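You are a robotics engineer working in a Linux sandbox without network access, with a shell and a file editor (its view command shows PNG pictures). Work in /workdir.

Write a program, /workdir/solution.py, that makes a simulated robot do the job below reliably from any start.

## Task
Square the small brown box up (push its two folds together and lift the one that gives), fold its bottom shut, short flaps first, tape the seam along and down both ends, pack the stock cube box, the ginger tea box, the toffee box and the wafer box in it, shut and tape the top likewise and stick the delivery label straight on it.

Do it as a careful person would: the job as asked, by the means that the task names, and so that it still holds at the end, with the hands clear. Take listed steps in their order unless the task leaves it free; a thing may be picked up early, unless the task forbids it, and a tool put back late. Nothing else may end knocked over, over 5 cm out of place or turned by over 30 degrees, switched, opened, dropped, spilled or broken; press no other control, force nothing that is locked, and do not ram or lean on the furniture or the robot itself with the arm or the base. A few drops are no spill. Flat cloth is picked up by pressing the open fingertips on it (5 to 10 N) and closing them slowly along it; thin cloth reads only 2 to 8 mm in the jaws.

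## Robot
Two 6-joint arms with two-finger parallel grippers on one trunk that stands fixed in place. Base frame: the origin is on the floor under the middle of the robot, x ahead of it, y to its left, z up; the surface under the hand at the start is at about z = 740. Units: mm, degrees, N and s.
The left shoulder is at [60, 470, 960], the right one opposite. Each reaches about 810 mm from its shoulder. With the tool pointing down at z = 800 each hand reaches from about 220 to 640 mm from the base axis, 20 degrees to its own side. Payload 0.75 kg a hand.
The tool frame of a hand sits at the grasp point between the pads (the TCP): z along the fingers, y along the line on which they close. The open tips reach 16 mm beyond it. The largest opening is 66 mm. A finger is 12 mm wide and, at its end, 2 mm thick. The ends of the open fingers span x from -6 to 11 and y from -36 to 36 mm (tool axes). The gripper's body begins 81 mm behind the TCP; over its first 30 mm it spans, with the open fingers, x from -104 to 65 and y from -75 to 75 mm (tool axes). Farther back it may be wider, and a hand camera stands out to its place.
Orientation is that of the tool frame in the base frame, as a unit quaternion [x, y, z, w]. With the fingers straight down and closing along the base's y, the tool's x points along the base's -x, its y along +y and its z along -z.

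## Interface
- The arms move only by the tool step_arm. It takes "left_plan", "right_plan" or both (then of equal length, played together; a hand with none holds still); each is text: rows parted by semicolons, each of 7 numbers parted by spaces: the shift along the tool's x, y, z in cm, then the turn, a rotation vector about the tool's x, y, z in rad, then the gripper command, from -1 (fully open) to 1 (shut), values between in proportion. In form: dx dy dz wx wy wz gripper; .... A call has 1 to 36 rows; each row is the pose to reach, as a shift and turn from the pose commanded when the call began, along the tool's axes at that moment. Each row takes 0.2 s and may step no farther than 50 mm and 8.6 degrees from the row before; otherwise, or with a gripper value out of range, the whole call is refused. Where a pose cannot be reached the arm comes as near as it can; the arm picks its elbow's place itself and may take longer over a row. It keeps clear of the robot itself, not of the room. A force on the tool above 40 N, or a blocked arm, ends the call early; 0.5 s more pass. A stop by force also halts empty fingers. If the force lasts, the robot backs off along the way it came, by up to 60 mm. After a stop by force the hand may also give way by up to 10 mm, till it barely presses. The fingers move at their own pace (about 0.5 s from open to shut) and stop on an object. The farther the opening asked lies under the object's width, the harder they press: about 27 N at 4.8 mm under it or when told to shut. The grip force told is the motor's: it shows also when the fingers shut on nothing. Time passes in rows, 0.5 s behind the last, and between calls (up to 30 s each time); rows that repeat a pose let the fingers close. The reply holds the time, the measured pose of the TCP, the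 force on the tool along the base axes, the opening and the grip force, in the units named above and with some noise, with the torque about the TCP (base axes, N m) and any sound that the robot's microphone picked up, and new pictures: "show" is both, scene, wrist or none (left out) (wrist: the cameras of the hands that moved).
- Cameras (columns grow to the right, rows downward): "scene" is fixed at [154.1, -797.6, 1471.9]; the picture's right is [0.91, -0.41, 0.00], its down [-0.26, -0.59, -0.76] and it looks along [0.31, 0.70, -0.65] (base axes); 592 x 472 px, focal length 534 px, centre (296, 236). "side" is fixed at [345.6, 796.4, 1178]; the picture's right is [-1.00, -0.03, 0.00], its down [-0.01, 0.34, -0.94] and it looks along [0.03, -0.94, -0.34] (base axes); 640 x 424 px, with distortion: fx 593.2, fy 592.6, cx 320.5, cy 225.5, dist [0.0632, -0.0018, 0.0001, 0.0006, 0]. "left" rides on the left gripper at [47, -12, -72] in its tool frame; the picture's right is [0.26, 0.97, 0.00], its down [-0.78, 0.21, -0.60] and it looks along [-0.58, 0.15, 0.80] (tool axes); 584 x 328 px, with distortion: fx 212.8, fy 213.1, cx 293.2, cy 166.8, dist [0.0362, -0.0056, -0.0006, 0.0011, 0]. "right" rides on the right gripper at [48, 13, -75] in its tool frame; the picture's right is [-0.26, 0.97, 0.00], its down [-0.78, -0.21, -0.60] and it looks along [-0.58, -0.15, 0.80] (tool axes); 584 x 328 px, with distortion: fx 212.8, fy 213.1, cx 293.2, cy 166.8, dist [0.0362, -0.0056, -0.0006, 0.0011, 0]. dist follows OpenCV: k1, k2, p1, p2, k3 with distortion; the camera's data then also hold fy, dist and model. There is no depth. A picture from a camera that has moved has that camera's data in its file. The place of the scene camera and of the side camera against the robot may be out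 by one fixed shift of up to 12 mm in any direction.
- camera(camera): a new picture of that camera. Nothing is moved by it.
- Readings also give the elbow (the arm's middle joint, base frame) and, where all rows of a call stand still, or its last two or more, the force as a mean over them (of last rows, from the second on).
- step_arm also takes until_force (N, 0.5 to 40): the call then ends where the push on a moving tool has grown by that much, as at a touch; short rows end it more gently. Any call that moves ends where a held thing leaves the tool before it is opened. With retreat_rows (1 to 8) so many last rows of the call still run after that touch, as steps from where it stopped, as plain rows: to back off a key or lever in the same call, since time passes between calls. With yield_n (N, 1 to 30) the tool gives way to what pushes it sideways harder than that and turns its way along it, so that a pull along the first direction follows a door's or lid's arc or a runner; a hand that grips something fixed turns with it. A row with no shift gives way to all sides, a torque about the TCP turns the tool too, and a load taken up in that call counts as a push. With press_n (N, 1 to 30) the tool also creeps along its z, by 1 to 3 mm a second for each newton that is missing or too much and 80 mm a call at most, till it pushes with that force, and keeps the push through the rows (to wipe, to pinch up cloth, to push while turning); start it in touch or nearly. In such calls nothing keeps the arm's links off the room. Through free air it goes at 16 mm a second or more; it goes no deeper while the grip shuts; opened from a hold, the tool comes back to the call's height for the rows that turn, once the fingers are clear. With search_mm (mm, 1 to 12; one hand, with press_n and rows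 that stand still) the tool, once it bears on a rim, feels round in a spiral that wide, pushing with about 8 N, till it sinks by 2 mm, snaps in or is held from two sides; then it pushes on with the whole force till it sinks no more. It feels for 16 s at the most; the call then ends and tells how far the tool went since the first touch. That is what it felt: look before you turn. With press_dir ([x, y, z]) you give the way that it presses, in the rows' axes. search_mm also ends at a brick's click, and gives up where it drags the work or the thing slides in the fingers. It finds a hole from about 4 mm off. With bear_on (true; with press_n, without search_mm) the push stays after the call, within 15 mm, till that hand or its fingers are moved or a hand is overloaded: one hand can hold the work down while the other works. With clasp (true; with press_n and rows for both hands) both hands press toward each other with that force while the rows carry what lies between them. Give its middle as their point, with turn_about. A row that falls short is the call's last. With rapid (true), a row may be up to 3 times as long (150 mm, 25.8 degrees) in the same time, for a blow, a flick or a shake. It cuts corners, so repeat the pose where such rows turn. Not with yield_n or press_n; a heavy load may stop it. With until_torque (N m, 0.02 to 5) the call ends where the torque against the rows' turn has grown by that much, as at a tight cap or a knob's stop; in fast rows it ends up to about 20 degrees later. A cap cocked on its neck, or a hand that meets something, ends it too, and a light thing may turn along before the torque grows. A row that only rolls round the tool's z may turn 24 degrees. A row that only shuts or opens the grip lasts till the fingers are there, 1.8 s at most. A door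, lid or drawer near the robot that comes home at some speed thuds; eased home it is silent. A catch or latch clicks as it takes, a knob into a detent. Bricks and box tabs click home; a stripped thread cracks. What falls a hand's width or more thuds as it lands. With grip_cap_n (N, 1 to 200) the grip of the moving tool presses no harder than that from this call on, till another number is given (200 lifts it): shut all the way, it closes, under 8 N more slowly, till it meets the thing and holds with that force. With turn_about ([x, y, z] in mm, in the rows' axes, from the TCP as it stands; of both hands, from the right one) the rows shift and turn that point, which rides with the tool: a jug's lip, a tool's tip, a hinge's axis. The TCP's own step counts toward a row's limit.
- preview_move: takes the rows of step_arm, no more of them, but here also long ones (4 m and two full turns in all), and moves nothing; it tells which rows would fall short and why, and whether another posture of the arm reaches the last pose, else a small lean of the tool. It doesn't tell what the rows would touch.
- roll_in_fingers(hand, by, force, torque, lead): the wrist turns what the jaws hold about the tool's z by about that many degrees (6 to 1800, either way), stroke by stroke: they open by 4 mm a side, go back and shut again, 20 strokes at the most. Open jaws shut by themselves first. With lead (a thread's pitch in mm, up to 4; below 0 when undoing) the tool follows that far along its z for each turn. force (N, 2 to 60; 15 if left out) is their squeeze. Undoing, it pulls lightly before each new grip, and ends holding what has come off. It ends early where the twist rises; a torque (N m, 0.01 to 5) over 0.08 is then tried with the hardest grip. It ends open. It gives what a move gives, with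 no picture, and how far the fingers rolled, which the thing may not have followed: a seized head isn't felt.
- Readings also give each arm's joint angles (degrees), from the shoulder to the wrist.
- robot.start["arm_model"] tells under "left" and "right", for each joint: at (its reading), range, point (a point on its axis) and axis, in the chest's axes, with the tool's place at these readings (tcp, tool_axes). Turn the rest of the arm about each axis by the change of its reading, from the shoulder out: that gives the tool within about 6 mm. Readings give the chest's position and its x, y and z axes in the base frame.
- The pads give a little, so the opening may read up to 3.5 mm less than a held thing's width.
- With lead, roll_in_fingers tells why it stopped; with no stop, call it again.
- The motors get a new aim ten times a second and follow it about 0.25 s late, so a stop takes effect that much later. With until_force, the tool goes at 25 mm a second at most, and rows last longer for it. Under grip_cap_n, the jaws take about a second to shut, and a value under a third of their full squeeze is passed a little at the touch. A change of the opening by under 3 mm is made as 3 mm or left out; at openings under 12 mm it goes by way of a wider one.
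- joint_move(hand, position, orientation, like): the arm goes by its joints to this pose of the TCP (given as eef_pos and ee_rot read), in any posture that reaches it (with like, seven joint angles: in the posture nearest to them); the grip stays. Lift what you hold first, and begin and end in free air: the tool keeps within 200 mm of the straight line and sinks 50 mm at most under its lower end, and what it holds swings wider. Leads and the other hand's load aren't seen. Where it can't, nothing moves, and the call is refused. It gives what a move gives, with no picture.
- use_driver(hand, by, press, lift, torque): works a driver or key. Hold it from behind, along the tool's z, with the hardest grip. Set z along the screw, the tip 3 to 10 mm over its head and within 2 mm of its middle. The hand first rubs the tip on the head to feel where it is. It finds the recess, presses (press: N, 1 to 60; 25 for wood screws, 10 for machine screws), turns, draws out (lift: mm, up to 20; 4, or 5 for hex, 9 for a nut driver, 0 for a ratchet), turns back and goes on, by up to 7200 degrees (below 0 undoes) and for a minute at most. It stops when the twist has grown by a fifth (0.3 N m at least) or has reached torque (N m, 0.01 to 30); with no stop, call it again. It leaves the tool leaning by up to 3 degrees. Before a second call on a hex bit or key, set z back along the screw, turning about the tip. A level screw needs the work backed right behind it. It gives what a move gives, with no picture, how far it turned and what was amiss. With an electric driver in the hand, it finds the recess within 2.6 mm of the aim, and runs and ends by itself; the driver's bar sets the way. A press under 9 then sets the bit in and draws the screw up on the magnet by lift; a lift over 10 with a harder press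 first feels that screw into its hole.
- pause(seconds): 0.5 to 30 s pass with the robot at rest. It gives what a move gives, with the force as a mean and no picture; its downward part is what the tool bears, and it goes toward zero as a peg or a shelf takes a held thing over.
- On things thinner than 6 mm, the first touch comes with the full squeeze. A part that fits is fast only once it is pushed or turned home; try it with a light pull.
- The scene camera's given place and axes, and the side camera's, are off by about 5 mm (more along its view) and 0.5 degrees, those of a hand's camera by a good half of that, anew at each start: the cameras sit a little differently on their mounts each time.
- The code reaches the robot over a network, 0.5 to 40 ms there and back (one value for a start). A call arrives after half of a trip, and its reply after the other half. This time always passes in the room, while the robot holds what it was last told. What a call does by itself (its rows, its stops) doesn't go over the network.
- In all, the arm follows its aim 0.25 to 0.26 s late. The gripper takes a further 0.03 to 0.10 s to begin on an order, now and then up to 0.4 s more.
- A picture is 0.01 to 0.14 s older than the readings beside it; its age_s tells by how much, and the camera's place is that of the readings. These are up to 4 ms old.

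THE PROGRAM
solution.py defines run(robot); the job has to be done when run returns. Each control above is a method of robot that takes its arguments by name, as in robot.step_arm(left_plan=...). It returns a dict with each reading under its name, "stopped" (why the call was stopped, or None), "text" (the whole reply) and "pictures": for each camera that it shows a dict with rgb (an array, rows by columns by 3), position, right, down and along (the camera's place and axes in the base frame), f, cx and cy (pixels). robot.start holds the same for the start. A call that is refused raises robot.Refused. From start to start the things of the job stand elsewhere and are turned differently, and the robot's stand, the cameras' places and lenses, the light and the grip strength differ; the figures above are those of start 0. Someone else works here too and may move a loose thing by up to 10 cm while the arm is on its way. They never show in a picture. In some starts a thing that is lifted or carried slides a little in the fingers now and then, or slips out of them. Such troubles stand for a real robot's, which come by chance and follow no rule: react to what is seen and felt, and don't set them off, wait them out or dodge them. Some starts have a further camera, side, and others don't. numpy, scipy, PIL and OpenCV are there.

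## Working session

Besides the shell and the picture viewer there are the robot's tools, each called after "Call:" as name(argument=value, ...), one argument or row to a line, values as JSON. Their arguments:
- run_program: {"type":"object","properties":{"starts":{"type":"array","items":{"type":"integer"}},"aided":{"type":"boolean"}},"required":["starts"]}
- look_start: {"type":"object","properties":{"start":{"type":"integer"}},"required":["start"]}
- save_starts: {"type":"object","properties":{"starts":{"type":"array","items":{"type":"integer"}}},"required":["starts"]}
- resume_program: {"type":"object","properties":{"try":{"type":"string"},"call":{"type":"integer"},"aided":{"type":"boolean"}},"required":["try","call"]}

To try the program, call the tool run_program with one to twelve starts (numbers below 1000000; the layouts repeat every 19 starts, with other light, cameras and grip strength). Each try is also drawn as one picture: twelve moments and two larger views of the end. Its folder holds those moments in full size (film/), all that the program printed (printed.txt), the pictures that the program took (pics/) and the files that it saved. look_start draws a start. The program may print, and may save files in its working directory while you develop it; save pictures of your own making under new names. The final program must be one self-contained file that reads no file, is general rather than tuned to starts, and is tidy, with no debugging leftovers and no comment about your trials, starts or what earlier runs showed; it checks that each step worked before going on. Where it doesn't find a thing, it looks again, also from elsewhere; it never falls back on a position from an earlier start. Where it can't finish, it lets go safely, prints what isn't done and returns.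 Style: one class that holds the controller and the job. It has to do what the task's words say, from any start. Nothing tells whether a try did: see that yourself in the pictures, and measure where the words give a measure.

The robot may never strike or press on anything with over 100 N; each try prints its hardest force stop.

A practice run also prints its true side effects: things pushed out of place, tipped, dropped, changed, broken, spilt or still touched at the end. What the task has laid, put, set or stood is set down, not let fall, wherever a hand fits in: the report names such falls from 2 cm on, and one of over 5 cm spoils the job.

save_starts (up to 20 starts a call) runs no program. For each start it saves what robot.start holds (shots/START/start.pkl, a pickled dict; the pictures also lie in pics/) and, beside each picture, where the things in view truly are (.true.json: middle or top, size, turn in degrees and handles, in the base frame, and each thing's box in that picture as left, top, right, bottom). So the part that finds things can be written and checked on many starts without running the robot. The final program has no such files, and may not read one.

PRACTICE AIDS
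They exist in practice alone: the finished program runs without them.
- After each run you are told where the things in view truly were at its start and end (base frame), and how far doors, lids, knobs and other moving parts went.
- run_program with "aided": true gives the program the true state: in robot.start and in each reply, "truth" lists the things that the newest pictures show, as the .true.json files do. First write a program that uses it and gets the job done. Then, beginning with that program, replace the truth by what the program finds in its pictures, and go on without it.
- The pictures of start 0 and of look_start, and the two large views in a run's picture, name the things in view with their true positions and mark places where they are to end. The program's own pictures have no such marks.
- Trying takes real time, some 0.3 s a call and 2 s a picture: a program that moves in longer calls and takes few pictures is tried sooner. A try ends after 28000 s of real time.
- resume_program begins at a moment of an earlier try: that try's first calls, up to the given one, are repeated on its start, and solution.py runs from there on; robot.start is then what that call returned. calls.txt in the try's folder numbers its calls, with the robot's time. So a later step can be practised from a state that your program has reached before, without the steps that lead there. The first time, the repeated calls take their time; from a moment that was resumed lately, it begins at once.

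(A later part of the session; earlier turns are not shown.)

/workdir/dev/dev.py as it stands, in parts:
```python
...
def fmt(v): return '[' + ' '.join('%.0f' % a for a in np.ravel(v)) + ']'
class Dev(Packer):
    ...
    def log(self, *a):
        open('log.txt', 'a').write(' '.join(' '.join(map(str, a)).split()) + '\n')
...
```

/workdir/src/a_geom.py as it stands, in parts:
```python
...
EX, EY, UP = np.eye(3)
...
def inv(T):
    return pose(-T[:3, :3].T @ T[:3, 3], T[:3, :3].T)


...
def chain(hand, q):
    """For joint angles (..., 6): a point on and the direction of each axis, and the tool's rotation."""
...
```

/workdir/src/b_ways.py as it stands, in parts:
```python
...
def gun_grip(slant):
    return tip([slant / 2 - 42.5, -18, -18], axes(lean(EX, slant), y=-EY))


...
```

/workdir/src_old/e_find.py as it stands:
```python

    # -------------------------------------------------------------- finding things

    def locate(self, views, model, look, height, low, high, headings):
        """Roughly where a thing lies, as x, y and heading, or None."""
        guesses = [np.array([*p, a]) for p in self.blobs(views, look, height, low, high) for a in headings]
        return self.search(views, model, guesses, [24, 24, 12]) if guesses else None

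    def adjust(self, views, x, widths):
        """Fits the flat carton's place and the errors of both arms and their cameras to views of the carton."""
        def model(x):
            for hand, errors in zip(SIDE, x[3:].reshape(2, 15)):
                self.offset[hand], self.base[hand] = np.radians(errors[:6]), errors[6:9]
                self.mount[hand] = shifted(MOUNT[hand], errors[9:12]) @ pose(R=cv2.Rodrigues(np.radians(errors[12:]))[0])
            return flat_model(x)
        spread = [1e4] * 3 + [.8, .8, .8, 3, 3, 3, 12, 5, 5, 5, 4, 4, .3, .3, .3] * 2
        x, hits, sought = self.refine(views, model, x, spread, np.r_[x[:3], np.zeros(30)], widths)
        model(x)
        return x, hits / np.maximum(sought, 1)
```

```bash
cd /workdir && cat src/a_geom.py; cat dev/dev.py; cat lg lt
```

```text
"""Squares a flat carton, tapes its bottom, packs four small boxes, tapes its top and labels it.

Lengths are in mm, angles in degrees (joint angles in radians), poses are 4 x 4 matrices.
"""
import itertools
import math
import re
from functools import partial

import cv2
import numpy as np
from scipy.ndimage import map_coordinates
from scipy.optimize import minimize
from scipy.spatial.transform import Rotation

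EX, EY, UP = np.eye(3)
TABLE = 740.0


# ------------------------------------------------------------------ geometry

def unit(v):
    return np.asarray(v, float) / np.linalg.norm(v, axis=-1, keepdims=True)


def sin(deg):
    return np.sin(np.radians(deg))


def cos(deg):
    return np.cos(np.radians(deg))


def heading(v):
    return math.degrees(math.atan2(v[1], v[0]))


def wrap(deg, period=360):
    return (deg + period / 2) % period - period / 2


def rot(axis, deg):
    return cv2.Rodrigues(unit(axis) * math.radians(deg))[0]


def rotvec(R):
    return Rotation.from_matrix(R).as_rotvec()


def pose(p=(0, 0, 0), R=np.eye(3)):
    T = np.eye(4)
    T[:3, :3], T[:3, 3] = R, p
    return T


def inv(T):
    return pose(-T[:3, :3].T @ T[:3, 3], T[:3, :3].T)


def apply(T, points):
    return np.asarray(points, float) @ T[:3, :3].T + T[:3, 3]


def axes(z, x=None, y=None):
    """The rotation with this z axis whose x (or y) axis lies nearest to the one given."""
    z = unit(z)
    y = unit(np.cross(z, np.cross(y, z) if x is None else x))
    return np.column_stack([np.cross(y, z), y, z])


def shifted(T, d):
    return pose(T[:3, 3] + d, T[:3, :3])


def back(T, mm):
    return shifted(T, -mm * T[:3, 2])


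def about(point, axis, deg):
    return pose(point, rot(axis, deg)) @ pose(-np.asarray(point, float))


def between(A, B, share):
    turn = cv2.Rodrigues(share * rotvec(A[:3, :3].T @ B[:3, :3]))[0]
    return pose(A[:3, 3] + share * (B[:3, 3] - A[:3, 3]), A[:3, :3] @ turn)


def apart(A, B):
    """Distance and angle between two poses."""
    c = (np.sum(A[:3, :3] * B[:3, :3]) - 1) / 2
    return np.linalg.norm(A[:3, 3] - B[:3, 3]), math.degrees(math.acos(max(-1, min(1, c))))


def lean(toward, deg):
    """Straight down, then leant so as to point toward a level direction."""
    return unit(toward) * sin(deg) - UP * cos(deg)


def tip(point, R, y=0):
    """The tool pose that has the end of its fingers, or of the one that stands at y, at this point."""
    return pose(point, R) @ pose([-2.5, -y, -16])


def lying(x, z=TABLE):
    """The pose for x, y and a heading."""
    return pose([x[0], x[1], z], rot(UP, x[2]))


def block(T, low, high):
    """A solid block, as its middle pose and half sizes."""
    return T @ pose(np.add(low, high) / 2), np.abs(np.subtract(high, low)) / 2


def corners(solid):
    return apply(solid[0], np.array(list(itertools.product((-1, 1), repeat=3))) * solid[1])


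def block_distance(points, solid):
    d = np.abs(apply(inv(solid[0]), points)) - solid[1]
    return np.linalg.norm(np.maximum(d, 0), axis=-1) + np.minimum(d.max(-1), 0)


def gap(solid, others):
    """The least distance from a block to some others."""
    grid = np.array(list(itertools.product(np.linspace(-1, 1, 9), np.linspace(-1, 1, 7), (-1, 0, 1))))
    return min((block_distance(apply(solid[0], grid * solid[1]), other).min() for other in others), default=999)


# ------------------------------------------------------------------ the arms

SIDE = {'left': 1, 'right': -1}
OTHER = {'left': 'right', 'right': 'left'}
JOINT_LOW = np.radians([-172, -100, 6, -172, -102, -172])
JOINT_HIGH = np.radians([172, 67, 172, 172, 122, 172])
JOINT_AXIS = (2, 1, 1, 0, 1, 0)
JOINT_SIGN = {h: np.array([-s, 1, 1, -s, 1, -s]) for h, s in SIDE.items()}
SHOULDER = {h: np.array([60, 470 * s, 960.0]) for h, s in SIDE.items()}
LINKS = np.array([[0, 0, 0], [59.55, 0, 300], [200, 0, 0], [100, 0, 0], [199.74, 0, 0], [0, 0, 0]])
FLANGE = np.array([[0, 0, 1.0], [0, 1, 0], [-1, 0, 0]])
DOWN = axes(-UP, y=EY)
OPEN = 66.0
FINGER = np.array([(1 + x * half, y, z) for half, thick, z in ((5, 2, 16), (17, 26, -38), (20, 46, -66))
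                   for x in (1, -1) for y in (0, thick)], float)
MOUNT = {'left': pose([46.8, -13.8, -75.4], axes([-.577, .154, .802], x=[.259, .966, 0])),
         'right': pose([49.6, 12.9, -75.4], axes([-.577, -.154, .802], x=[-.259, .966, 0]))}


def chain(hand, q):
    """For joint angles (..., 6): a point on and the direction of each axis, and the tool's rotation."""
    q = np.asarray(q) * JOINT_SIGN[hand] - [0, 0, math.pi / 2, 0, 0, 0]
    R = np.broadcast_to(np.eye(3), q.shape[:-1] + (3, 3)).copy()
    p = np.broadcast_to(SHOULDER[hand], q.shape[:-1] + (3,))
    points, directions = [], []
    for j, axis in enumerate(JOINT_AXIS):
        points.append(p)
        directions.append(R[..., axis] * JOINT_SIGN[hand][j])
        a, b, c, s = (axis + 1) % 3, (axis + 2) % 3, np.cos(q[..., j, None]), np.sin(q[..., j, None])
        R[..., a], R[..., b] = c * R[..., a] + s * R[..., b], c * R[..., b] - s * R[..., a]
        p = p + R @ LINKS[j]
    return np.stack(points, -2), np.stack(directions, -2), R @ FLANGE


def forward(hand, q):
    points, _, R = chain(hand, q)
    return pose(points[5], R)


def inverse(hand, T):
    """Both elbow-up postures that put the tool at T, joint ends disregarded."""
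    R = T[:3, :3] @ FLANGE.T
    wrist = T[:3, 3] - LINKS[4, 0] * R[:, 0] - SHOULDER[hand]
    upper, fore, span = np.linalg.norm(LINKS[1]), 300.0, np.linalg.norm(wrist)
    if not 20 < span < upper + fore - 1e-6:
        return []
    crank = math.atan2(LINKS[1, 0], LINKS[1, 2])
    q0 = math.atan2(wrist[1], wrist[0])
    q1 = math.acos(wrist[2] / span) - crank - math.acos((upper ** 2 + span ** 2 - fore ** 2) / (2 * upper * span))
    q2 = math.pi + crank - math.acos((upper ** 2 + fore ** 2 - span ** 2) / (2 * upper * fore))
    M = (rot(UP, math.degrees(q0)) @ rot(EY, math.degrees(q1 + q2) - 90)).T @ R
    return [JOINT_SIGN[hand] * [q0, q1, q2, math.atan2(s * M[1, 0], -s * M[2, 0]),
                                s * math.acos(max(-1, min(1, M[0, 0]))), math.atan2(s * M[0, 1], s * M[0, 2])]
            for s in (1, -1)]


def lag(hand, q, way, load):
    """How far the soft joints rest from their aim: sag under weight, and friction against their last way."""
    points, directions, R = chain(hand, q)
    torque = np.zeros(6)
    for joints, at, weight in ((2, points[2], 10), (3, points[4], 5), (6, points[5] + R @ [-17, 0, -100], 8.4),
                               (6, points[5] + R @ load[:3], load[3])):
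        torque[:joints] -= weight * np.sum(directions * np.cross(at - points, UP), 1)[:joints] / 1000
    sag = torque * [0, .15, .09, .45, .3, 0] + [0, .3, 0, 0, 0, 0]
    rub = np.array([.15, .52 + .055 * torque[1], .38, .13, .17, .13])
    return np.radians(sag - way * rub)


def hand_balls(hand, opening):
    """Balls (x, y, z, radius in the tool frame) that cover the fingers, the gripper and its cameras."""
    finger = [(0, 2, 12, 4), (0, 4, 0, 8), (-7, 7, -15, 9), (7, 7, -15, 9), (-13, 11, -33, 12), (13, 11, -33, 12),
              (-12, 14, -55, 15), (12, 14, -55, 15), (0, 16, -72, 20)]
    balls = [(x, s * (opening / 2 + y), z, r) for x, y, z, r in finger for s in (1, -1)]
    balls += [(x, y, -92, 19) for x in (-12, 12) for y in (-58, -30, 0, 30, 58)]
    balls += [(53, -13 * SIDE[hand], -72, 14), (50, -13 * SIDE[hand], -90, 14), (-85, 0, -120, 30),
              (-45, 0, -115, 22), (0, 0, -125, 33), (0, 0, -160, 30), (0, 0, -200, 35)]
    return np.array(balls, float)


import pickle, copy, os, sys, time, json, glob, traceback
np.set_printoptions(precision=1, suppress=True, linewidth=200)
BOX = 'small brown box'; GUN = 'red tape gun'
def fmt(v): return '[' + ' '.join('%.0f' % a for a in np.ravel(v)) + ']'
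class Dev(Packer):
    """logging, truth and resume; every step stores the state so that resume=(try, k) goes on from step k"""
    def __init__(self, robot, resume=None, last=99, once=False):
        self.n = 0; self.truth = {}; self.k = 0
        Packer.__init__(self, robot) if not resume else None
        if resume:
            self.adrift = set()
            self.__dict__.update(pickle.load(open('/workdir/runs/%s/m%s.pkl' % resume, 'rb'))); self.robot = robot
        else:
            for t in robot.start.get('truth') or []: self.truth[t['name']] = dict(t, n=0)
        self.first, self.last, self.once = self.k, last, once
    def log(self, *a):
        open('log.txt', 'a').write(' '.join(' '.join(map(str, a)).split()) + '\n')
    def steps(self):
        return Packer.steps(self)[self.first:self.last + 1]
    def attempt(self, what, step):
        names = [w for w, _ in Packer.steps(self)]
        if what in names:
            self.k = names.index(what)
            if not os.path.exists('m%d.pkl' % self.k): self.mark(self.k)
        def logged():
            try: step()
            except Exception as e:
                self.log('TROUBLE', self.n, what, repr(e)[:200], ['%s:%d' % (f.name, f.lineno) for f in traceback.extract_tb(sys.exc_info()[2])][1:]); raise
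        ok = Packer.attempt(self, what, logged)
        if not ok:
            self.snap('scene')
            if self.once: raise StopIteration
        return ok
    def work(self):
        try: Packer.work(self); self.k += 1; self.mark(self.k)
        except StopIteration: pass
    def where(self):
        f, out = sys._getframe(2), []
        while f and f.f_code.co_name != 'logged':
            if f.f_code.co_name not in ('play', 'call', 'both', '<listcomp>', '_run_module_as_main', '_run_code', '<module>') and f.f_lineno < Dev.__init__.__code__.co_firstlineno: out.append((f.f_code.co_name, f.f_lineno))
            f = f.f_back
        return '/'.join(n for n, _ in out[::-1]) + (':%d' % out[min(1, len(out) - 1)][1] if out else '')
    def call(self, control, **a):
        self.n += 1
        r = Packer.call(self, control, **a); moved = []
        for t in r.get('truth') or []:
            old = self.truth.get(t['name'], {}); ref = old.get('ref')
            if 'yaw' in t and (t['name'] == BOX or not t['name'].startswith(BOX)):
                now = np.r_[t['centre'], t['yaw'], t['tilt']]
                if ref is not None and np.abs(now - ref).max() > 1.5: moved.append(t['name']); ref = now
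                if ref is None: ref = now
            self.truth[t['name']] = dict(t, n=self.n, ref=ref)
        if control == 'step_arm': self.tell(self.where(), [h[0] for h in SIDE if h + '_plan' in a], moved)
        elif control != 'camera': self.tell(self.where(), a.get('hand', 'r')[0], moved)
        else:
            if moved: self.tell('camera', '', moved)
            self.shot = r['pictures'][a['camera']]
            pickle.dump(dict(p=self.shot, cam=a['camera'], q={h: self.joints(h) for h in SIDE}, truth=r.get('truth'), offset=self.offset, base=self.base, mount=self.mount, cast=self.cast, known=self.known, stance=self.stance, where=self.where(), width={h: self.reading[h + '_width'] for h in SIDE}), open('%03d.pk' % self.n, 'wb'))
        for line in r['text'].split('\n'):
            k = line.split(':')[0]
            if not (k.startswith(('left_', 'right_', 'chest', 'clock', 'taken', 'stops so far')) or 'allow a turn' in k): self.log('  >', self.n, line[:250])
        return r
    chunk = 0
    def play(self, paths, **o):
        n = len(next(iter(paths.values())))
        for i in range(0, n, self.chunk or n): Packer.play(self, {h: p[i:i + (self.chunk or n)] for h, p in paths.items()}, **o)
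    def mark(self, name):
        d = {k: v for k, v in self.__dict__.items() if k not in ('robot', 'shot')}
        d['reading'] = {k: v for k, v in self.reading.items() if k != 'pictures'}
        pickle.dump(d, open('m%s.pkl' % name, 'wb')); self.log('MARK', name, 'call', self.n, 't=%.0f' % self.reading['clock'])
    def snap(self, cam):
        self.call('camera', camera=cam)
    def refine(self, *a, **k):
        r = Packer.refine(self, *a, **k)
        self.log('  fit', self.n, self.where(), np.round(r[0][:8], 1), 'hits', fmt(r[1]), 'of', fmt(r[2]), 'doubt %.1f' % r[3][:3].max())
        return r
    def see(self, hand, name, *a, **k):
        x = Packer.see(self, hand, name, *a, **k); t = self.true_x(name)
        self.log('  SAW', name, fmt(x), '' if t is None else 'error ' + fmt(np.r_[x[:2] - t[:2], wrap(x[2] - t[2], 180)]))
        return x
    def true_x(self, name):
        try:
            if name == 'flat': F = true_flat({n: t for n, t in self.truth.items() if t['n'] >= self.n - 1}); return np.r_[apply(F, [185, 0, 0])[:2], heading(F[:, 0])]
            if name in STANCES:
                T = self.true_box(2); return np.r_[T[:2, 3], self.truth[BOX]['yaw'] + (90 if name == 'tube' else 0)]
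            t = self.truth[{'tape gun': GUN, 'feeder': 'delivery label', 'label': 'delivery label'}.get(name, name)]
            return np.r_[t['centre'][:2], t['yaw'] + (90 if name in ('feeder', 'label') else 0)]
        except Exception: return None
    def tell(self, tag, hands='lr', things=()):
        r = self.reading; s = '%d %s t=%.0f' % (self.n, tag, r['clock'])
        for h in SIDE:
            if h[0] in hands: s += ' | %s %s e%s F%s w%.1f' % (h[0].upper(), fmt(self.at(h)[:3, 3]), fmt(self.at(h)[:3, 3] - self.aim(h)[:3, 3]), fmt(r[h + '_contact_force']), r[h + '_width']) + (' g%.0f' % r[h + '_grasp_force'] if 'jaws' in tag else '')
        ang = {''.join(w[0] for w in n.split()[3:]): t['now'] for n, t in sorted(self.truth.items()) if 'now' in t and t['n'] == self.n}
        old = self.__dict__.setdefault('ang', {}); ang = {k: v for k, v in ang.items() if abs(v - old.get(k, 0)) > 1.5}; old.update(ang)
        s += ' | ' + ' '.join('%s %.0f' % a for a in ang.items() if a[0] not in ('bw', 'rw') or 'lw' not in ang)
        for n in things:
            t = self.truth[n]; s += ' | %s %s y%d t%d' % (n[:5], fmt(t['centre']), t['yaw'], t['tilt'])
            if n == GUN and 'roll' in tag: s = s[:s.rindex('|') + 2] + gunpose(self)
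        if 'roll' in tag: s += ' box %s' % (fmt(apply(inv(self.box()), self.true_box()[:3, 3])))
        self.log(s)
    def true_box(self, fresh=1):
        """origin in the middle, X left->right, Y to the top flaps, Z front->back"""
        M = {'front': (0, 0, -76.75), 'back': (0, 0, 76.75), 'left': (-111.75, 0, 0), 'right': (111.75, 0, 0)}; A = []; P = []
        last = max(t['n'] for n, t in self.truth.items() if n.startswith(BOX))
        for n, t in self.truth.items():
            w = n.split()[3:]
            if not n.startswith(BOX) or t['n'] < last - fresh + 1 or w == ['inside']: continue
            if not w: A.append(M['front']); P.append(t['centre'])
            elif w[1] == 'wall': A.append(M[w[0]]); P.append(t['centre'])
            else: A.append(np.add(M[w[0]], [0, (51 if w[0] in ('front', 'back') else 47) * (1 if w[1] == 'top' else -1), 0])); P.append(t['pivot'])
        A, P = np.array(A, float), np.array(P, float)
        R = Rotation.align_vectors(P - P.mean(0), A - A.mean(0))[0].as_matrix()
        return pose(P.mean(0) - R @ A.mean(0), R)
def gunpose(b):
    t = b.truth[GUN]; c = np.array(t['centre'], float); h = np.array(t['handles'], float).ravel()[:3] - c; Bi = inv(b.box())
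    h = Bi[:3, :3] @ h; phi = math.degrees(math.atan2(h[2], -h[0])) + 11; zz = cos(t['tilt']); r = apply(Bi, c) + Rotation.align_vectors([unit(h), [0, -1, zz]], [unit([-88, -18, 0]), UP], weights=[10, 1])[0].apply(ROLLER)
    return 'phi %.0f t%.0f roller %s fk %s' % (phi, t['tilt'], fmt(r), fmt(apply(Bi @ b.at('right') @ inv(b.grip), ROLLER)))
def true_flat(T):
    loc = {'': (110, 0), ' left wall': (75, 0), ' back wall': (260, 0), ' right wall': (295, 0), ' left top flap': (75, 85), ' left bottom flap': (75, -85), ' right top flap': (295, 85), ' right bottom flap': (295, -85), ' front top flap': (110, 88.7), ' front bottom flap': (110, -88.7), ' back top flap': (260, 88.7), ' back bottom flap': (260, -88.7)}
    A = np.array([v for k, v in loc.items() if BOX + k in T]); B = np.array([T[BOX + k]['centre'][:2] for k in loc if BOX + k in T]); assert len(A) > 1
    a = A - A.mean(0); b = B - B.mean(0); R = rot(UP, math.degrees(math.atan2((a[:, 0] * b[:, 1] - a[:, 1] * b[:, 0]).sum(), (a * b).sum())))
    return pose(np.r_[B.mean(0) - R[:2, :2] @ A.mean(0), 740], R)
#!/bin/bash
# lg run from to [regex to drop]
awk -v a=$2 -v b=$3 '{n=($1=="fit"||$1==">"||$1=="TROUBLE")?$2:($1!~/^[0-9]+$/)?m:$1; m=n; if(n+0>=a&&n+0<=b)print}' /workdir/runs/$1/log.txt | grep -Ev "${4:-travel.*\| *$}" | sed -E 's/ t=[0-9]+//; s/\/move//; s/^([0-9]+ |fit [0-9]+ )([a-z_]+\/)*([a-z_]+\/[a-z_]+:)/\1\3/; s/ w66.0| w65.9| w66.1| w0.0| w0.1//g; s/ \| *$//; s/ \|//g; s/-0([] ])/0\1/g; s/; the commanded.*//; s/a move ended early: //'
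#!/bin/bash
/workdir/lg $1 $2 $3 "${4:-travel}" | sed -E 's/[a-z_\/]*roll:[0-9]+ //; s/R \[[-0-9 ]+\] //; s/roller //; s/ \|//g; s/F\[[-0-9 ]+\] //; s/phi //' | awk '{b=$0; sub(/.* box /,"",b); if(b==last) sub(/ box \[.*/,""); else if ($0~/ box /) last=b; print}' | tr '\n' '~' | sed -E 's/~> [0-9]+ heard:/ </g; s/rip,? ?/r/g' | tr '~' '\n'
```

```bash
cd /workdir && cat src/f_carry.py src/e_find.py
```

```text
    # -------------------------------------------------------------- carrying things

    def take(self, hand, name, script, options, width, opening, force):
        """Closes a hand on a thing from above, the best way that a script gives. Gives the option for that way."""
        def plan():
            option, _ = self.best(options, lambda *o: self.rate(hand, script(*o), (name, 'table'), opening)[0])
            self.reach(hand, script(*option), (name, 'table'))
            return option, script(*option)
        for _ in range(5):
            self.opening[hand], before = opening, self.known[name]
            plan()
            if np.linalg.norm(self.see(hand, name, here=True)[:2] - before[:2]) > 15:
                continue
            self.opening[hand] = opening
            option, way = plan()
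            self.move({hand: way[1]}, mm=16)
            self.settle(hand)
            if self.unmoved(hand, name):
                self.move({hand: way[2]}, mm=8)
                if -5 < self.jaws(hand, 0, rows=6, grip_cap_n=force) - width < 9:
                    self.holding[hand] = (name, way, opening, width)
                    del self.solids[name]
                    return option
                self.jaws(hand, opening, grip_cap_n=200)
            self.move({hand: way[1::-1]}, mm=16)
        raise Trouble('the fingers missed the %s' % name)

    def put(self, hand, way, opening, into=None):
        """Sets what a hand holds down at the end of a way, and goes back along it."""
        self.reach(hand, way, ('table',))
        if into and not self.unmoved(hand, into):
            raise Trouble('the box has been moved')
        self.move({hand: way[1:-1]}, mm=14)
        self.settle(hand)
        self.move({hand: way[-1]}, mm=6)
        self.unload(hand)
        self.jaws(hand, opening, rows=3)
        self.move({hand: way[1::-1] if into else descent(way[-1])[0]}, mm=14, grip_cap_n=200)

    def lost(self, hand):
        return hand in self.holding and self.reading[hand + '_width'] < self.holding[hand][3] - 7

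    def unload(self, hand):
        self.load[hand], self.held[hand] = np.zeros(4), np.zeros((0, 4))
        return self.holding.pop(hand)[0]

    def put_back(self, hand):
        name, way, opening, _ = self.holding[hand]
        self.put(hand, way[:1:-1], opening)
        self.note(name, self.known[name])

    def grip_for(self, hand, name, solid, grips):
        """The best of some grips on one of the goods, and its merit."""
        return self.best(grips, lambda *grip: self.rate(hand, goods_picking(solid, *grip), (name, 'table'), OPEN)[0])

    def lift_goods(self, hand, name, grips):
        """Picks up one of the goods, and gives the tool's pose in its frame."""
        def script(*grip):
            return goods_picking(self.solids[name][0], *grip)
        half = self.solids[name][0][1]
        pitch, _, side = self.take(hand, name, script, grips, 2 * half[1] - 1, OPEN, 6)
        grip = shifted(goods_grip(half, pitch, 0, side), (self.at(hand) - self.aim(hand))[2, 3] * UP)
        self.load[hand][3] = .8
        self.held[hand] = np.array([[*apply(inv(grip), [x, 0, 0]), half[2]] for x in (-24, 0, 24)])
        self.move({hand: self.holding[hand][1][3:]}, mm=14)
        return grip

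    def handy(self, name, x):
        """The merit of the right hand's grip for packing one of the goods that lies at x."""
        return self.grip_for('right', name, goods_solids(name, x)[0], PACKING_GRIPS)[1]

    def free_spots(self, name):
        spots = [np.r_[x, y, turn, self.known[name][3]] for y in np.arange(-40, self.table[1] - 50, 40)
                 for x in np.arange(max(self.table[0] + 38, 265), 510, 45) for turn in range(-165, 180, 45)]
        return [x for x in spots if gap(goods_solids(name, x)[0], self.obstacles((name,))) > 25]

    def shift_goods(self, name, spots):
        """Sets one of the goods on one of some spots, if possible where the right hand can take it for packing."""
        def merit(x):
            found = self.rate(hand, descent(goods_solids(name, x)[0][0] @ grip), (name, 'table'), OPEN)[0]
            return found if found < WORST else found + np.clip(self.handy(name, x) - 20, -12, 0)
        grips = {hand: self.grip_for(hand, name, self.solids[name][0], SHIFTING_GRIPS) for hand in SIDE}
        hand = max(SIDE, key=lambda h: grips[h][1] - abs(grips[h][0][1]) / 1.5 + 4 * SIDE[h])
        pitch, _, side = grips[hand][0]
        grip = goods_grip(self.solids[name][0][1], pitch, 0, side)
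        spots = [(abs(x[1]) / 100, x) for x in spots]
        if self.best(spots, merit)[1] < WORST:
            raise Trouble('there is no free spot for the %s' % name)
        grip = self.lift_goods(hand, name, SHIFTING_GRIPS)
        (spot,), _ = self.best(spots, merit)
        self.put(hand, descent(goods_solids(name, spot)[0][0] @ grip), OPEN)
        self.note(name, spot)

    def choose_both(self, script, options, openings, ignore=()):
        """The ways that a script gives the two hands for the best of its options, and their merit."""
        option, merit = self.best(options, lambda *o: least(self.rate(hand, script(hand, *o), ('box', *ignore), opening)[0]
                                                            for hand, opening in zip(SIDE, openings)))
        return {hand: script(hand, *option) for hand in SIDE}, merit

    def together(self, ways, openings, ignore=('box',)):
        """Takes both hands to the beginnings of their ways."""
        for hand, opening in zip(SIDE, openings):
            self.opening[hand] = opening
            self.reach(hand, ways[hand], ignore)
            self.busy.add(hand)
        self.busy.clear()

    def both(self, ways, first, last, mm):
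        self.move({hand: ways[hand][first:last + 1] for hand in SIDE}, mm=mm, deg=6)

    # -------------------------------------------------------------- finding things

    def note(self, name, x):
        """Keeps what is known of a thing; the box is one thing in whichever stance."""
        self.known[name] = np.array(x, float)
        if name in STANCES:
            self.stance = name
        if name != 'label':
            self.solids['box' if name in STANCES else name] = THINGS[name]['solids'](self.known[name])

    def fit(self, views, name, guesses):
        """A thing's numbers as some views show them, and whether its outline matches them well."""
        model, spread = THINGS[name]['model'], np.array(THINGS[name]['spread'])
        x = self.search(views, model, guesses, np.r_[20, 20, 10, np.where(spread[3:] > 10, 24, 0)])
        x, hits, sought, doubt = self.refine(views, model, x, spread)
        return x, hits.sum() > max(.5 * sought.sum(), 12) and doubt[:3].max() < 2

    def spot(self, views, name, low, high, headings, extras=()):
        """Guesses at a thing's numbers, from the patches of its colour between two corners of the table."""
        patches = self.blobs(views, THINGS[name]['look'], THINGS[name]['height'], low, high)
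        return [np.r_[p, a, extras] for p in patches for a in headings]

    def see(self, hand, name, here=False, otherwise=None):
        """Finds a thing anew with a hand's camera: from where that is, if here, and else or then from elsewhere.

        For the box, otherwise gives the angles that some flaps have if they are not as they should be.
        """
        kind, before, views = THINGS[name], self.known[name], []
        x = before
        for attempt in range(4):
            if attempt or not here:
                if attempt > 1 and OTHER[hand] not in self.busy:
                    self.park(OTHER[hand])
                fan = 22 + 15 * attempt if name in BOX_HEIGHT else 180
                places = self.viewpoints(hand, np.r_[x[:2], kind['height']], np.add(kind['distance'], [0, 60 * attempt]),
                                         np.add(kind['slant'], [0, 5 * attempt]),
                                         ('box' if name in (*STANCES, 'label') else name,),
                                         heading(x[:2] - SHOULDER[hand][:2]) + np.array([-fan, fan]))
                places = [q for q in places if all(apart(self.tool(hand, q), self.tool(hand, view['joints']))[1] > 35
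                                                   for view in views)]
                if not places:
                    continue
                self.opening[hand] = OPEN
                self.travel(hand, min(places, key=lambda q: np.abs(q - self.wanted[hand]).sum()))
            views = views[-1:] + [self.picture(hand)]
            turns = (0, 45, 90, 135) if name in GOODS else before[2] + np.array([-25, 0, 25])
            guesses = [before] + [guess for face in (range(3) if name in GOODS and attempt else [None])
                                  for guess in self.spot(views, name, before[:2] - 130 - 60 * attempt, before[:2] + 130 + 60 * attempt,
                                                         turns, before[3:] if face is None else face)]
            x, sure = self.fit(views, name, guesses + [with_flaps(guess, otherwise) for guess in guesses if otherwise])
            if sure:
                self.note(name, x)
                return x
        raise Trouble('the %s is not to be seen' % ('box' if name in STANCES else name))

    def unmoved(self, hand, name):
        """Whether, seen from where a hand is, a thing still stands where it was found."""
        kind, before = THINGS[name], self.known[name]
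        x, hits, sought, _ = self.refine([self.picture(hand)], kind['model'], before, np.minimum(kind['spread'], 4),
                                         widths=(16, 8, 4, 3))
        return hits[0] >= .3 * sought[0] - 3 and np.linalg.norm(x[:2] - before[:2]) < (16 if name in STANCES else 8)

    def adjust(self, views, x, widths):
        """Fits the flat carton's place and the errors of both arms and their cameras to views of the carton."""
        def model(x):
            for hand, errors in zip(SIDE, x[3:].reshape(2, 15)):
                self.offset[hand], self.base[hand] = np.radians(errors[:6]), errors[6:9]
                self.mount[hand] = shifted(MOUNT[hand], errors[9:12]) @ pose(R=cv2.Rodrigues(np.radians(errors[12:]))[0])
            return flat_model(x)
        spread = [1e4] * 3 + [.8, .8, .8, 3, 3, 3, 12, 5, 5, 5, 4, 4, .3, .3, .3] * 2
        x, hits, sought, _ = self.refine(views, model, x, spread, np.r_[x[:3], np.zeros(30)], widths)
        model(x)
        return x, hits / np.maximum(sought, 1)

    def overview(self, shift):
        """Pictures of the whole table from both hands, high above it."""
        def above(hand, pitch):
            R = rot(EY, -pitch) @ rot(UP, -15 * SIDE[hand]) @ DOWN
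            return pose([310 + 2 * pitch, 230 * SIDE[hand] - 100 + shift, 1110], R)
        views = []
        for hand in sorted(SIDE, key=lambda h: -self.arm_gap(h, self.postures(h, above(h, -5))[0])[0]):
            self.reach(hand, [above(hand, -5), above(hand, 15)])
        for pitch in (-5, 15):
            self.move({hand: [above(hand, pitch)] * 2 for hand in SIDE})
            views += [self.picture(hand) for hand in SIDE]
        return views

    def tour(self, hand, target, count=7):
        """Pictures of a point from postures that differ as much as they can."""
        places, chosen, views = self.viewpoints(hand, target, (200, 430), (0, 55), ('unseen',), count=1200), [self.wanted[hand]], []
        for _ in range(min(count, len(places))):
            chosen.append(places[np.linalg.norm((places[:, None] - chosen) * [2, 2, 2, 1, 1.5, .7], axis=2).min(1).argmax()])
        chosen = chosen[1:]
        while chosen:
            self.travel(hand, chosen.pop(np.argmin([np.abs(q - self.wanted[hand]).sum() for q in chosen])))
            views.append(self.picture(hand))
        return views

    def table_edges(self, views):
        """How near to the robot and how far to the left the table top reaches."""
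        grid, hidden = np.mgrid[150:700:5, -600:560:5, TABLE:TABLE + 1].reshape(3, -1).T, COLOURS.index('hidden')
        colours = np.array([map_coordinates(view['colours'], project(view, self.camera(view), grid).T[::-1], order=0, cval=hidden)
                            for view in views])
        top = grid[(colours == COLOURS.index('table')).sum(0) > .6 * (colours != hidden).sum(0)]
        return np.percentile(top[:, 0], 1), np.percentile(top[:, 1], 99)

    def survey(self):
        """Calibrates both arms on the flat carton's outline, and finds everything on the table."""
        self.solids['unseen'] = [block(pose(), [175, -800, 700], [900, 600, 830]), block(pose(), [640, -800, 700], [900, 600, 1050])]
        views = self.overview(self.random.uniform(-60, 60) if self.cast else 0)
        guesses = self.spot(views, 'flat', (120, -600), (680, 100), range(-135, -40, 30))
        if not guesses:
            raise Trouble('the flat box is not to be seen')
        x = np.r_[self.search(views, flat_model, guesses, [24, 24, 12]), np.zeros(30)]
        x, _ = self.adjust(views, x, (40, 30, 20, 10, 5, 3))
        for hand in SIDE:
            self.park(OTHER[hand])
            views += self.tour(hand, apply(lying(x), [-60 * SIDE[hand], 0, 0]))
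        x, shares = self.adjust(views, x, (30, 20, 10, 5, 3, 2, 2))
        if np.sort(shares)[2] < .45:
            raise Trouble('the pictures of the flat box do not agree')
        self.note('flat', x[:3])
        self.table = self.table_edges(views[:4])
        areas = {'tape gun': ((200, -850), (780, -200), (-30, 0, 30, 60)), 'feeder': ((380, -150), (780, 450), (-30, 0, 30)),
                 'leaflet': ((550, -750), (1100, 250), (-30, 0, 30)),
                 **{name: ((170, -220), (740, 480), (0, 45, 90, 135), 0) for name in GOODS}}
        for name, area in areas.items():
            guesses, model = self.spot(views[:4], name, *area), THINGS[name]['model']
            if not guesses and name != 'leaflet':
                raise Trouble('the %s is not to be seen' % name)
            if name == 'feeder':
                model = lambda x: {**THINGS['feeder']['model'](x), 'dark/white grey': [corners(feeder_solids(x)[0])]}
            if guesses:
                rough = self.search(views[:4], model, guesses, np.r_[24, 24, 12, np.zeros(len(guesses[0]) - 3)])
                self.note(name, self.fit(views, name, [rough])[0])
        del self.solids['unseen']
```

```bash
cd /workdir && ./lg 063_start35 130 160 'xxxx' | cut -c1-220; echo; ./lg 063_start17 228 242 'xxxx' | cut -c1-220
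```

```text
130 reach/travel:950 R [535 -686 876] e[-1 0 0] F[0 0 0] w43.4
131 take_gun/take:1230 R [535 -687 809] e[-2 0 1] F[1 0 2] w43.4
132 take/settle:1231 R [535 -686 805] e[-2 1 -2] F[0 0 1] w43.4
fit 133 take/unmoved:1232 [ 566.3 -651.7 26.1] hits [98] of [139] doubt 0.1
134 take_gun/take:1233 R [535 -686 764] e[-2 1 -2] F[2 0 2] w43.4
135 take/jaws:1234 R [536 -687 764] e[-1 -1 -2] F[-1 0 7] w21.8 g25
136 tape/take_gun:1628 R [420 -724 826] e[-1 -1 2] F[-5 4 0] w21.8 red t [476 -724 832] y-6 t59
137 tape/take_gun:1628 R [419 -736 884] e[-3 0 -3] F[-1 1 -6] w21.8 red t [475 -739 886] y-2 t78
138 reach/travel:950 R [542 -386 1041] e[1 0 -7] F[5 -1 -5] w21.8 red t [523 -354 1064] y108 t64
139 reach/travel:950 R [460 -321 1115] e[1 1 -6] F[3 1 -4] w21.8 red t [453 -317 1067] y124 t81
140 reach/travel:950 R [622 -224 1144] e[0 1 -7] F[-5 0 -5] w21.8 red t [616 -210 1093] y126 t95
141 reach/travel:950 R [674 -220 1019] e[0 0 -6] F[-9 -1 -4] w21.8 red t [655 -212 971] y153 t92
fit 142 take_gun/see_gun:1630 [ 3.4 2.5 -4.6] hits [30] of [87] doubt 0.3
143 reach/travel:950 R [680 -214 957] e[198 132 -218] F[2 1 -3] w21.8 red t [658 -205 912] y151 t88
> 143 stopped in row 5 (right hand): the arm was blocked
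144 travel/anchor:934 R [680 -215 956] e[0 0 -1] F[0 -1 -4] w21.8
TROUBLE 144 shut and tape its bottom Trouble('stopped in row 5 (right hand): the arm was blocked
146 let_go:1784 L [361 -67 1051] e[1 -1 45] F[4 -5 -1] bbf 53 fbf 53 lbf 87 rbf 87
147 let_go:1784 R [672 -241 925] e[4 21 -83] F[-7 0 -3] w21.8 red t [648 -233 882] y153 t85
> 147 stopped in row 6 (right hand): the arm was blocked
148 let_go/anchor:917 R [672 -241 923] e[0 0 -1] F[0 0 -5] w21.8 red t [648 -234 880] y154 t85
TROUBLE 148 let go Trouble('stopped in row 6 (right hand): the arm was blocked
150 see/travel:1121 R [667 -246 908] e[364 77 -214] F[-6 -1 -3] w21.8 red t [645 -240 864] y155 t85
> 150 stopped in row 6 (right hand): the arm was blocked
151 travel/anchor:934 R [667 -246 908] e[0 0 -1] F[1 1 -4] w21.8
TROUBLE 151 shut and tape its bottom Trouble('stopped in row 6 (right hand): the arm was blocked
153 let_go:1784 R [656 -275 884] e[-1 18 -79] F[-6 0 -3] w21.8 red t [631 -271 842] y158 t82
> 153 stopped in row 7 (right hand): the arm was blocked
154 let_go/anchor:917 R [655 -274 884] e[0 1 1] F[-5 0 -4] w21.8
TROUBLE 154 let go Trouble('stopped in row 7 (right hand): the arm was blocked
156 see/travel:1121 R [652 -312 940] e[344 43 -180] F[-5 0 -4] w21.8 red t [666 -325 889] y-157 t83
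> 156 stopped in row 21 (right hand): the arm was blocked
157 travel/anchor:934 R [653 -312 941] e[1 0 1] F[0 0 -6] w21.8 red t [667 -325 891] y-157 t83
TROUBLE 157 shut and tape its bottom Trouble('stopped in row 21 (right hand): the arm was blocked
159 let_go:1784 R [642 -356 997] e[0 -1 -6] F[1 0 -7] w21.8 red t [655 -369 947] y-158 t83
160 reach/travel:950 R [466 -349 1111] e[0 1 -3] F[3 2 -5] w21.8 red t [461 -342 1057] y107 t85

fit 228 see/fit:1127 [ 489.7 -493.2 24.2] hits [124] of [125] doubt 0.1
SAW tape gun [490 -493 24] error [-3 -4 -1]
229 reach/travel:950 R [459 -528 877] e[0 -1 1] F[-3 0 1] w43.6
230 take_gun/take:1230 R [459 -528 809] e[0 -1 1] F[1 0 2] w43.6
231 take/settle:1231 R [459 -528 807] e[-1 -1 -1] F[0 0 2] w43.6
fit 232 take/unmoved:1232 [ 489.9 -492.6 24.3] hits [130] of [159] doubt 0.1
233 take_gun/take:1233 R [457 -528 765] e[-2 -2 -1] F[0 0 2] w43.6
234 take/jaws:1234 R [457 -528 765] e[-2 -1 -1] F[0 -1 2] w21.6 g32
235 tape/take_gun:1628 R [473 -588 863] e[-1 -2 -2] F[-1 1 -5] w21.6 red t [520 -566 873] y15 t73
236 tape/take_gun:1628 R [472 -587 883] e[-1 -1 -4] F[2 -1 -7] w21.6 red t [521 -566 893] y16 t78
237 reach/travel:950 R [719 -498 952] e[35 -91 -114] F[-4 2 -3] w21.6 red t [750 -504 991] y-33 t84
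> 237 stopped in row 26 (right hand): the arm was blocked
238 travel/anchor:934 R [719 -498 951] e[0 0 0] F[1 0 -5] w21.6
TROUBLE 238 shut and tape its bottom Trouble('stopped in row 26 (right hand): the arm was blocked
240 let_go:1784 L [328 -78 1052] e[1 0 45] F[3 -5 0]
241 reach/travel:950 R [472 -586 884] e[-1 0 -3] F[1 0 -3] w21.6 red t [521 -565 894] y16 t78
242 put_back/put:1247 R [449 -514 766] e[0 1 0] F[3 -1 -5] w21.6 red t [495 -488 769] y4 t0
```

```bash
cd /workdir && ls runs/063_start35 | head -20; sed -n 140,144p runs/063_start35/calls.txt | cut -c1-300; grep -c blocked runs/*/log.txt | grep -v ':0'; cat tools/pk.py | head -30
```

```text
004.pk
005.pk
007.pk
008.pk
011.pk
013.pk
015.pk
017.pk
020.pk
023.pk
025.pk
028.pk
030.pk
033.pk
036.pk
039.pk
042.pk
045.pk
047.pk
049.pk
140 421.7 s step_arm
141 424.5 s step_arm
142 424.5 s camera
143 426.2 s step_arm
144 426.9 s joint_move
runs/060_start30/log.txt:4
runs/060_start7/log.txt:8
runs/063_start17/log.txt:2
runs/063_start35/log.txt:10
exec(open('/workdir/tools/off.py').read())
def load(run,n):
    d=pickle.load(open('/workdir/runs/%s/%03d.pk'%(run,n),'rb'));b=Off();b.offset,b.base,b.mount,b.cast,b.known,b.stance=[d[k] for k in('offset','base','mount','cast','known','stance')];b.d=d
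    b.truth={t['name']:dict(t,n=0) for t in d['truth'] or []};b.n=0
    return b,b.view(d)
```

```bash
cd /workdir && cat > /tmp/r.py <<'E'
import re,glob,math
rows=[]
for f in glob.glob('runs/0[56]*/log.txt'):
    for l in open(f):
        for m in re.finditer(r'([RL]) \[(\S+) (\S+) (\S+)\] e\[(\S+) (\S+) (\S+)\] F\[[^\]]*\] w(\S+)',l):
            x,y,z,ex,ey,ez,w=map(float,m.groups()[1:]); r=math.hypot(x-60,y+(470 if m[1]=='R' else -470))
            rows.append((r,z,ez,w,m[1],f.split('/')[1],l.split()[0],l.split()[1][-22:]))
g=[r for r in rows if 20<r[3]<26 and r[4]=='R' and r[2]>-40]
for r in sorted(g,reverse=True)[:28]: print('%.0f z%.0f e%.0f w%.0f %s %s %s %s'%r)
print()
g=[r for r in rows if not 20<r[3]<26 and r[2]>-40]
for r in sorted(g,reverse=True)[:6]: print('%.0f z%.0f e%.0f w%.0f %s %s %s %s'%r)
E
python3 /tmp/r.py; grep -B3 -m1 blocked runs/060_start30/log.txt | cut -c1-200;  grep -B3 -m1 blocked runs/060_start7/log.txt | cut -c1-200
```

```text
708 z1105 e-5 w22 R 060_start7 190 e_gun/reach/travel:906
703 z1120 e-6 w22 R 060_start7 134 e_gun/reach/travel:906
700 z1192 e-6 w22 R 054_start0 428 e_gun/reach/travel:876
695 z1235 e-4 w22 R 059_start1 386 e_gun/reach/travel:904
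695 z1225 e-6 w22 R 053_start0 140 e_gun/reach/travel:876
689 z1160 e-5 w22 R 060_start30 247 e_gun/reach/travel:906
682 z1158 e-9 w22 R 058_start1 161 k/put/reach/travel:876
680 z1043 e-5 w22 R 059_start1 387 e_gun/reach/travel:904
673 z1014 e-4 w22 R 060_start7 156 e_gun/reach/travel:906
670 z956 e-1 w22 R 063_start35 144 each/travel/anchor:934
666 z1127 e-6 w22 R 054_start1 124 e_gun/reach/travel:876
664 z1173 e-4 w22 R 059_start1 126 e_gun/reach/travel:904
664 z1118 e-5 w22 R 060_start27 155 e_gun/reach/travel:906
663 z1019 e-6 w22 R 063_start35 141 e_gun/reach/travel:950
663 z1192 e-6 w22 R 060_start27 250 e_gun/reach/travel:906
662 z1128 e-4 w22 R 055_start1 124 e_gun/reach/travel:876
660 z951 e-0 w22 R 063_start17 238 each/travel/anchor:934
655 z1317 e-11 w22 R 054_start0 140 e_gun/reach/travel:876
653 z923 e-1 w22 R 063_start35 148 let_go/move/anchor:917
652 z1022 e-5 w22 R 060_start30 248 e_gun/reach/travel:906
647 z908 e-1 w22 R 063_start35 151 /see/travel/anchor:934
647 z948 e-5 w22 R 059_start1 388 e_gun/reach/travel:904
646 z1077 e-5 w22 R 057_start1 148 move:851
645 z968 e-4 w22 R 060_start30 250 al/tape/roll/move:1563
642 z1135 e-4 w22 R 060_start7 133 e_gun/reach/travel:906
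642 z1221 e-7 w22 R 053_start5 124 e_gun/reach/travel:876
642 z1110 e-3 w22 R 057_start1 151 k/put/reach/travel:876
641 z1027 e-5 w22 R 057_start1 145 move:851

722 z1010 e-2 w66 L 053_start5 170 ether/reach/travel:876
710 z929 e10 w66 L 053_start1 99 seal/shut/move:1432
710 z927 e8 w66 L 052_start4 97 seal/shut/move:1429
710 z927 e8 w66 L 055_start1 100 shut/move:1432
709 z927 e8 w66 L 054_start1 100 seal/shut/move:1432
709 z854 e9 w66 L 054_start5 342 seal/shut/move:1432
250 seal/tape/roll/move:1563 t=736 | R [642 -192 968] e[-0 2 -4] F[1 -1 -2] w21.8 | | phi 142 t90 roller [128 7 22] fk [135 1 9] box [-6 -1 -0]
251 seal/tape/roll/move:1563 t=738 | R [623 -196 914] e[5 -6 -58] F[-6 -1 -2] w21.8 | | small [335 -72 866] y171 t90 | phi 145 t88 roller [107 -0 -24] fk [112 -7 -35] box [-22 -1 -0]
> 251 heard: rip
> 251 stopped in row 6 (right hand): the arm was blocked; the commanded pose is now the measured one
191 seal/tape/take_gun/reach/travel:906 t=554 | R [635 -251 1019] e[-1 1 -5] F[0 -0 -4] w21.8 | | red t [619 -234 980] y114 t110
fit 192 seal/tape/take_gun/gun_in_hand:1559 [ 7.5 -4.9 -35. ] hits [37] of [80] doubt 0.7
193 seal/tape/put_back/put/reach/travel:906 t=563 | R [771 -502 1081] e[10 -1 -56] F[3 -0 -3] w21.8 | | red t [786 -469 1062] y44 t60
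> 193 stopped in row 36 (right hand): the arm was blocked; the commanded pose is now the measured one
```

```bash
cd /workdir && cat > /tmp/t.py <<'E'
exec(open('/workdir/tools/pk.py').read())
def torque(hand,q,load):
    points, directions, R = chain(hand, q); t=np.zeros(6)
    for joints, at, weight in ((2, points[2], 10), (3, points[4], 5), (6, points[5] + R @ [-17, 0, -100], 8.4),(6, points[5] + R @ load[:3], load[3])):
        t[:joints] -= weight * np.sum(directions * np.cross(at - points, UP), 1)[:joints] / 1000
    return t
load=np.r_[inv(gun_grip(11))[:3,3],4.5]
out=[]
for f in glob.glob('/workdir/runs/06[0-3]*/*.pk'):
    d=pickle.load(open(f,'rb'))
    if 'see_gun' in d['where']: out.append((torque('right',d['q']['right'],load)[1],f[14:],fmt(np.degrees(d['q']['right'])),np.round(torque('right',d['q']['right'],load),2)))
np.set_printoptions(precision=2)
for o in sorted(out,reverse=True)[:10]: print(*o[1:])
E
python3 /tmp/t.py
```

```text
063_start35/142.pk [6 57 37 -100 -76 143] [ 0.   13.71  5.77 -1.66  0.06  0.01]
063_start7/240.pk [7 45 60 -100 -73 130] [ 0.   12.7   5.61 -1.58  0.34  0.01]
063_start7/131.pk [7 44 62 -100 -73 129] [ 0.   12.58  5.58 -1.58  0.37  0.01]
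063_start30/187.pk [4 42 66 -90 -70 124] [ 0.   12.51  5.7  -1.57  0.5   0.01]
063_start7/186.pk [7 43 64 -99 -72 128] [ 0.   12.46  5.57 -1.56  0.4   0.01]
063_start17/271.pk [1 40 67 -91 -73 128] [ 0.   12.31  5.63 -1.6   0.48  0.01]
063_start17/185.pk [1 40 67 -90 -73 128] [ 0.   12.29  5.62 -1.59  0.5   0.01]
063_start27/272.pk [4 39 71 -93 -70 123] [ 0.   12.15  5.61 -1.53  0.53  0.01]
063_start27/216.pk [4 38 73 -93 -69 122] [ 0.   12.03  5.58 -1.52  0.55  0.01]
063_start27/161.pk [4 37 75 -92 -69 121] [ 0.   11.91  5.56 -1.51  0.58  0.01]
```

```bash
cd /workdir; D='travel|fit|put|take|SAW|HUE|shut|let_go|TROU|tape:'; ./lt 063_start7 132 146 "$D" | cut -c1-170; echo; ./lt 063_start7 187 191 "$D"| cut -c1-170; echo; ./lt 063_start27 162 176 "$D"| cut -c1-170; echo; ./lt 062_start7 40 75 "$D" | cut -c1-170 | head -30
```

```text
132 e[-1 0 -4] w21.8 141 t90 [133 -6 13] fk [133 -1 10] box [1 -3 0]
133 e[5 -7 -5] w22.8 136 t91 [126 -8 -4] fk [120 -2 6] < r
134 e[3 -4 -9] w23.4 133 t91 [127 -9 23] fk [115 -2 41]
135 e[1 1 -8] w21.8 112 t90 [104 -8 71] fk [104 -1 73]
137 e[0 1 4] w21.8 105 t91 [44 -1 67] fk [50 3 63] < snap, rr
138 seal/tape:1669 L [409 -69 935] e[2 -7 41] F[-1 0 21]
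139 e[1 0 4] w21.8 105 t92 [-99 0 67] fk [-92 4 64] < rrrr
140 e[1 0 -4] w21.8 55 t94 [-137 -1 54] fk [-128 0 58]
141 e[1 0 -4] w21.8 18 t90 [-133 -3 49] fk [-129 1 54]
143 e[-6 2 -3] w22.4 23 t90 [-127 -7 33] fk [-118 2 49] < r
144 e[-6 1 -1] w23.4 26 t91 [-126 -8 -8] fk [-114 2 15] < r
145 e[-7 2 -1] w24.1 60 t91 [-133 -9 -2] fk [-102 1 13] < snap
146 e[1 0 -7] w24.1 67 t90 [-184 -13 30] fk [-151 -2 43]

187 e[-1 1 -4] w21.8 142 t90 [132 -6 13] fk [134 -1 10] box [3 -4 0]
188 e[5 -9 -6] w23.1 135 t91 [129 -12 -9] fk [122 -4 4] < r
189 e[4 -6 -8] w23.8 133 t91 [128 -12 23] fk [118 -3 42]
190 e[1 0 -9] w21.8 112 t92 [105 -2 69] fk [106 -2 72]

162 e[-1 1 -4] w21.8 142 t91 [136 -6 16] fk [133 0 10] box [0 -1 0]
163 e[5 -7 -4] w22.1 139 t91 [127 -10 7] fk [122 -1 5] < r
164 e[3 -7 -8] w22.4 137 t91 [126 -12 38] fk [117 -3 41] < r
165 e[1 1 -6] w22.1 112 t92 [107 -4 78] fk [105 1 75]
167 e[0 0 1] w21.8 103 t94 [51 1 67] fk [52 2 60] < rr
168 seal/tape:1669 L [403 -75 935] e[2 -8 42] small [366 -45 866] y155 t90
169 e[-1 0 1] w21.8 103 t94 [-94 1 67] fk [-93 2 60] box [0 -2 0] < snap
170 e[0 -1 -4] w21.8 54 t95 [-135 2 61] fk [-130 -2 58]
171 e[0 -1 -3] w21.8 19 t90 [-137 0 51] fk [-130 -1 55] box [0 -1 0]
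173 e[-9 2 0] w21.8 19 t90 [-126 -4 50] fk [-120 2 53] box [0 -2 0] < r
174 e[-9 2 0] w21.8 19 t90 [-126 -4 11] fk [-120 3 15] < r
175 e[-5 2 -2] w21.8 60 t91 [-131 -6 2] fk [-123 0 1] < snap
176 e[0 -2 -6] w21.8 59 t90 [-161 -11 43] fk [-152 -3 42]
```

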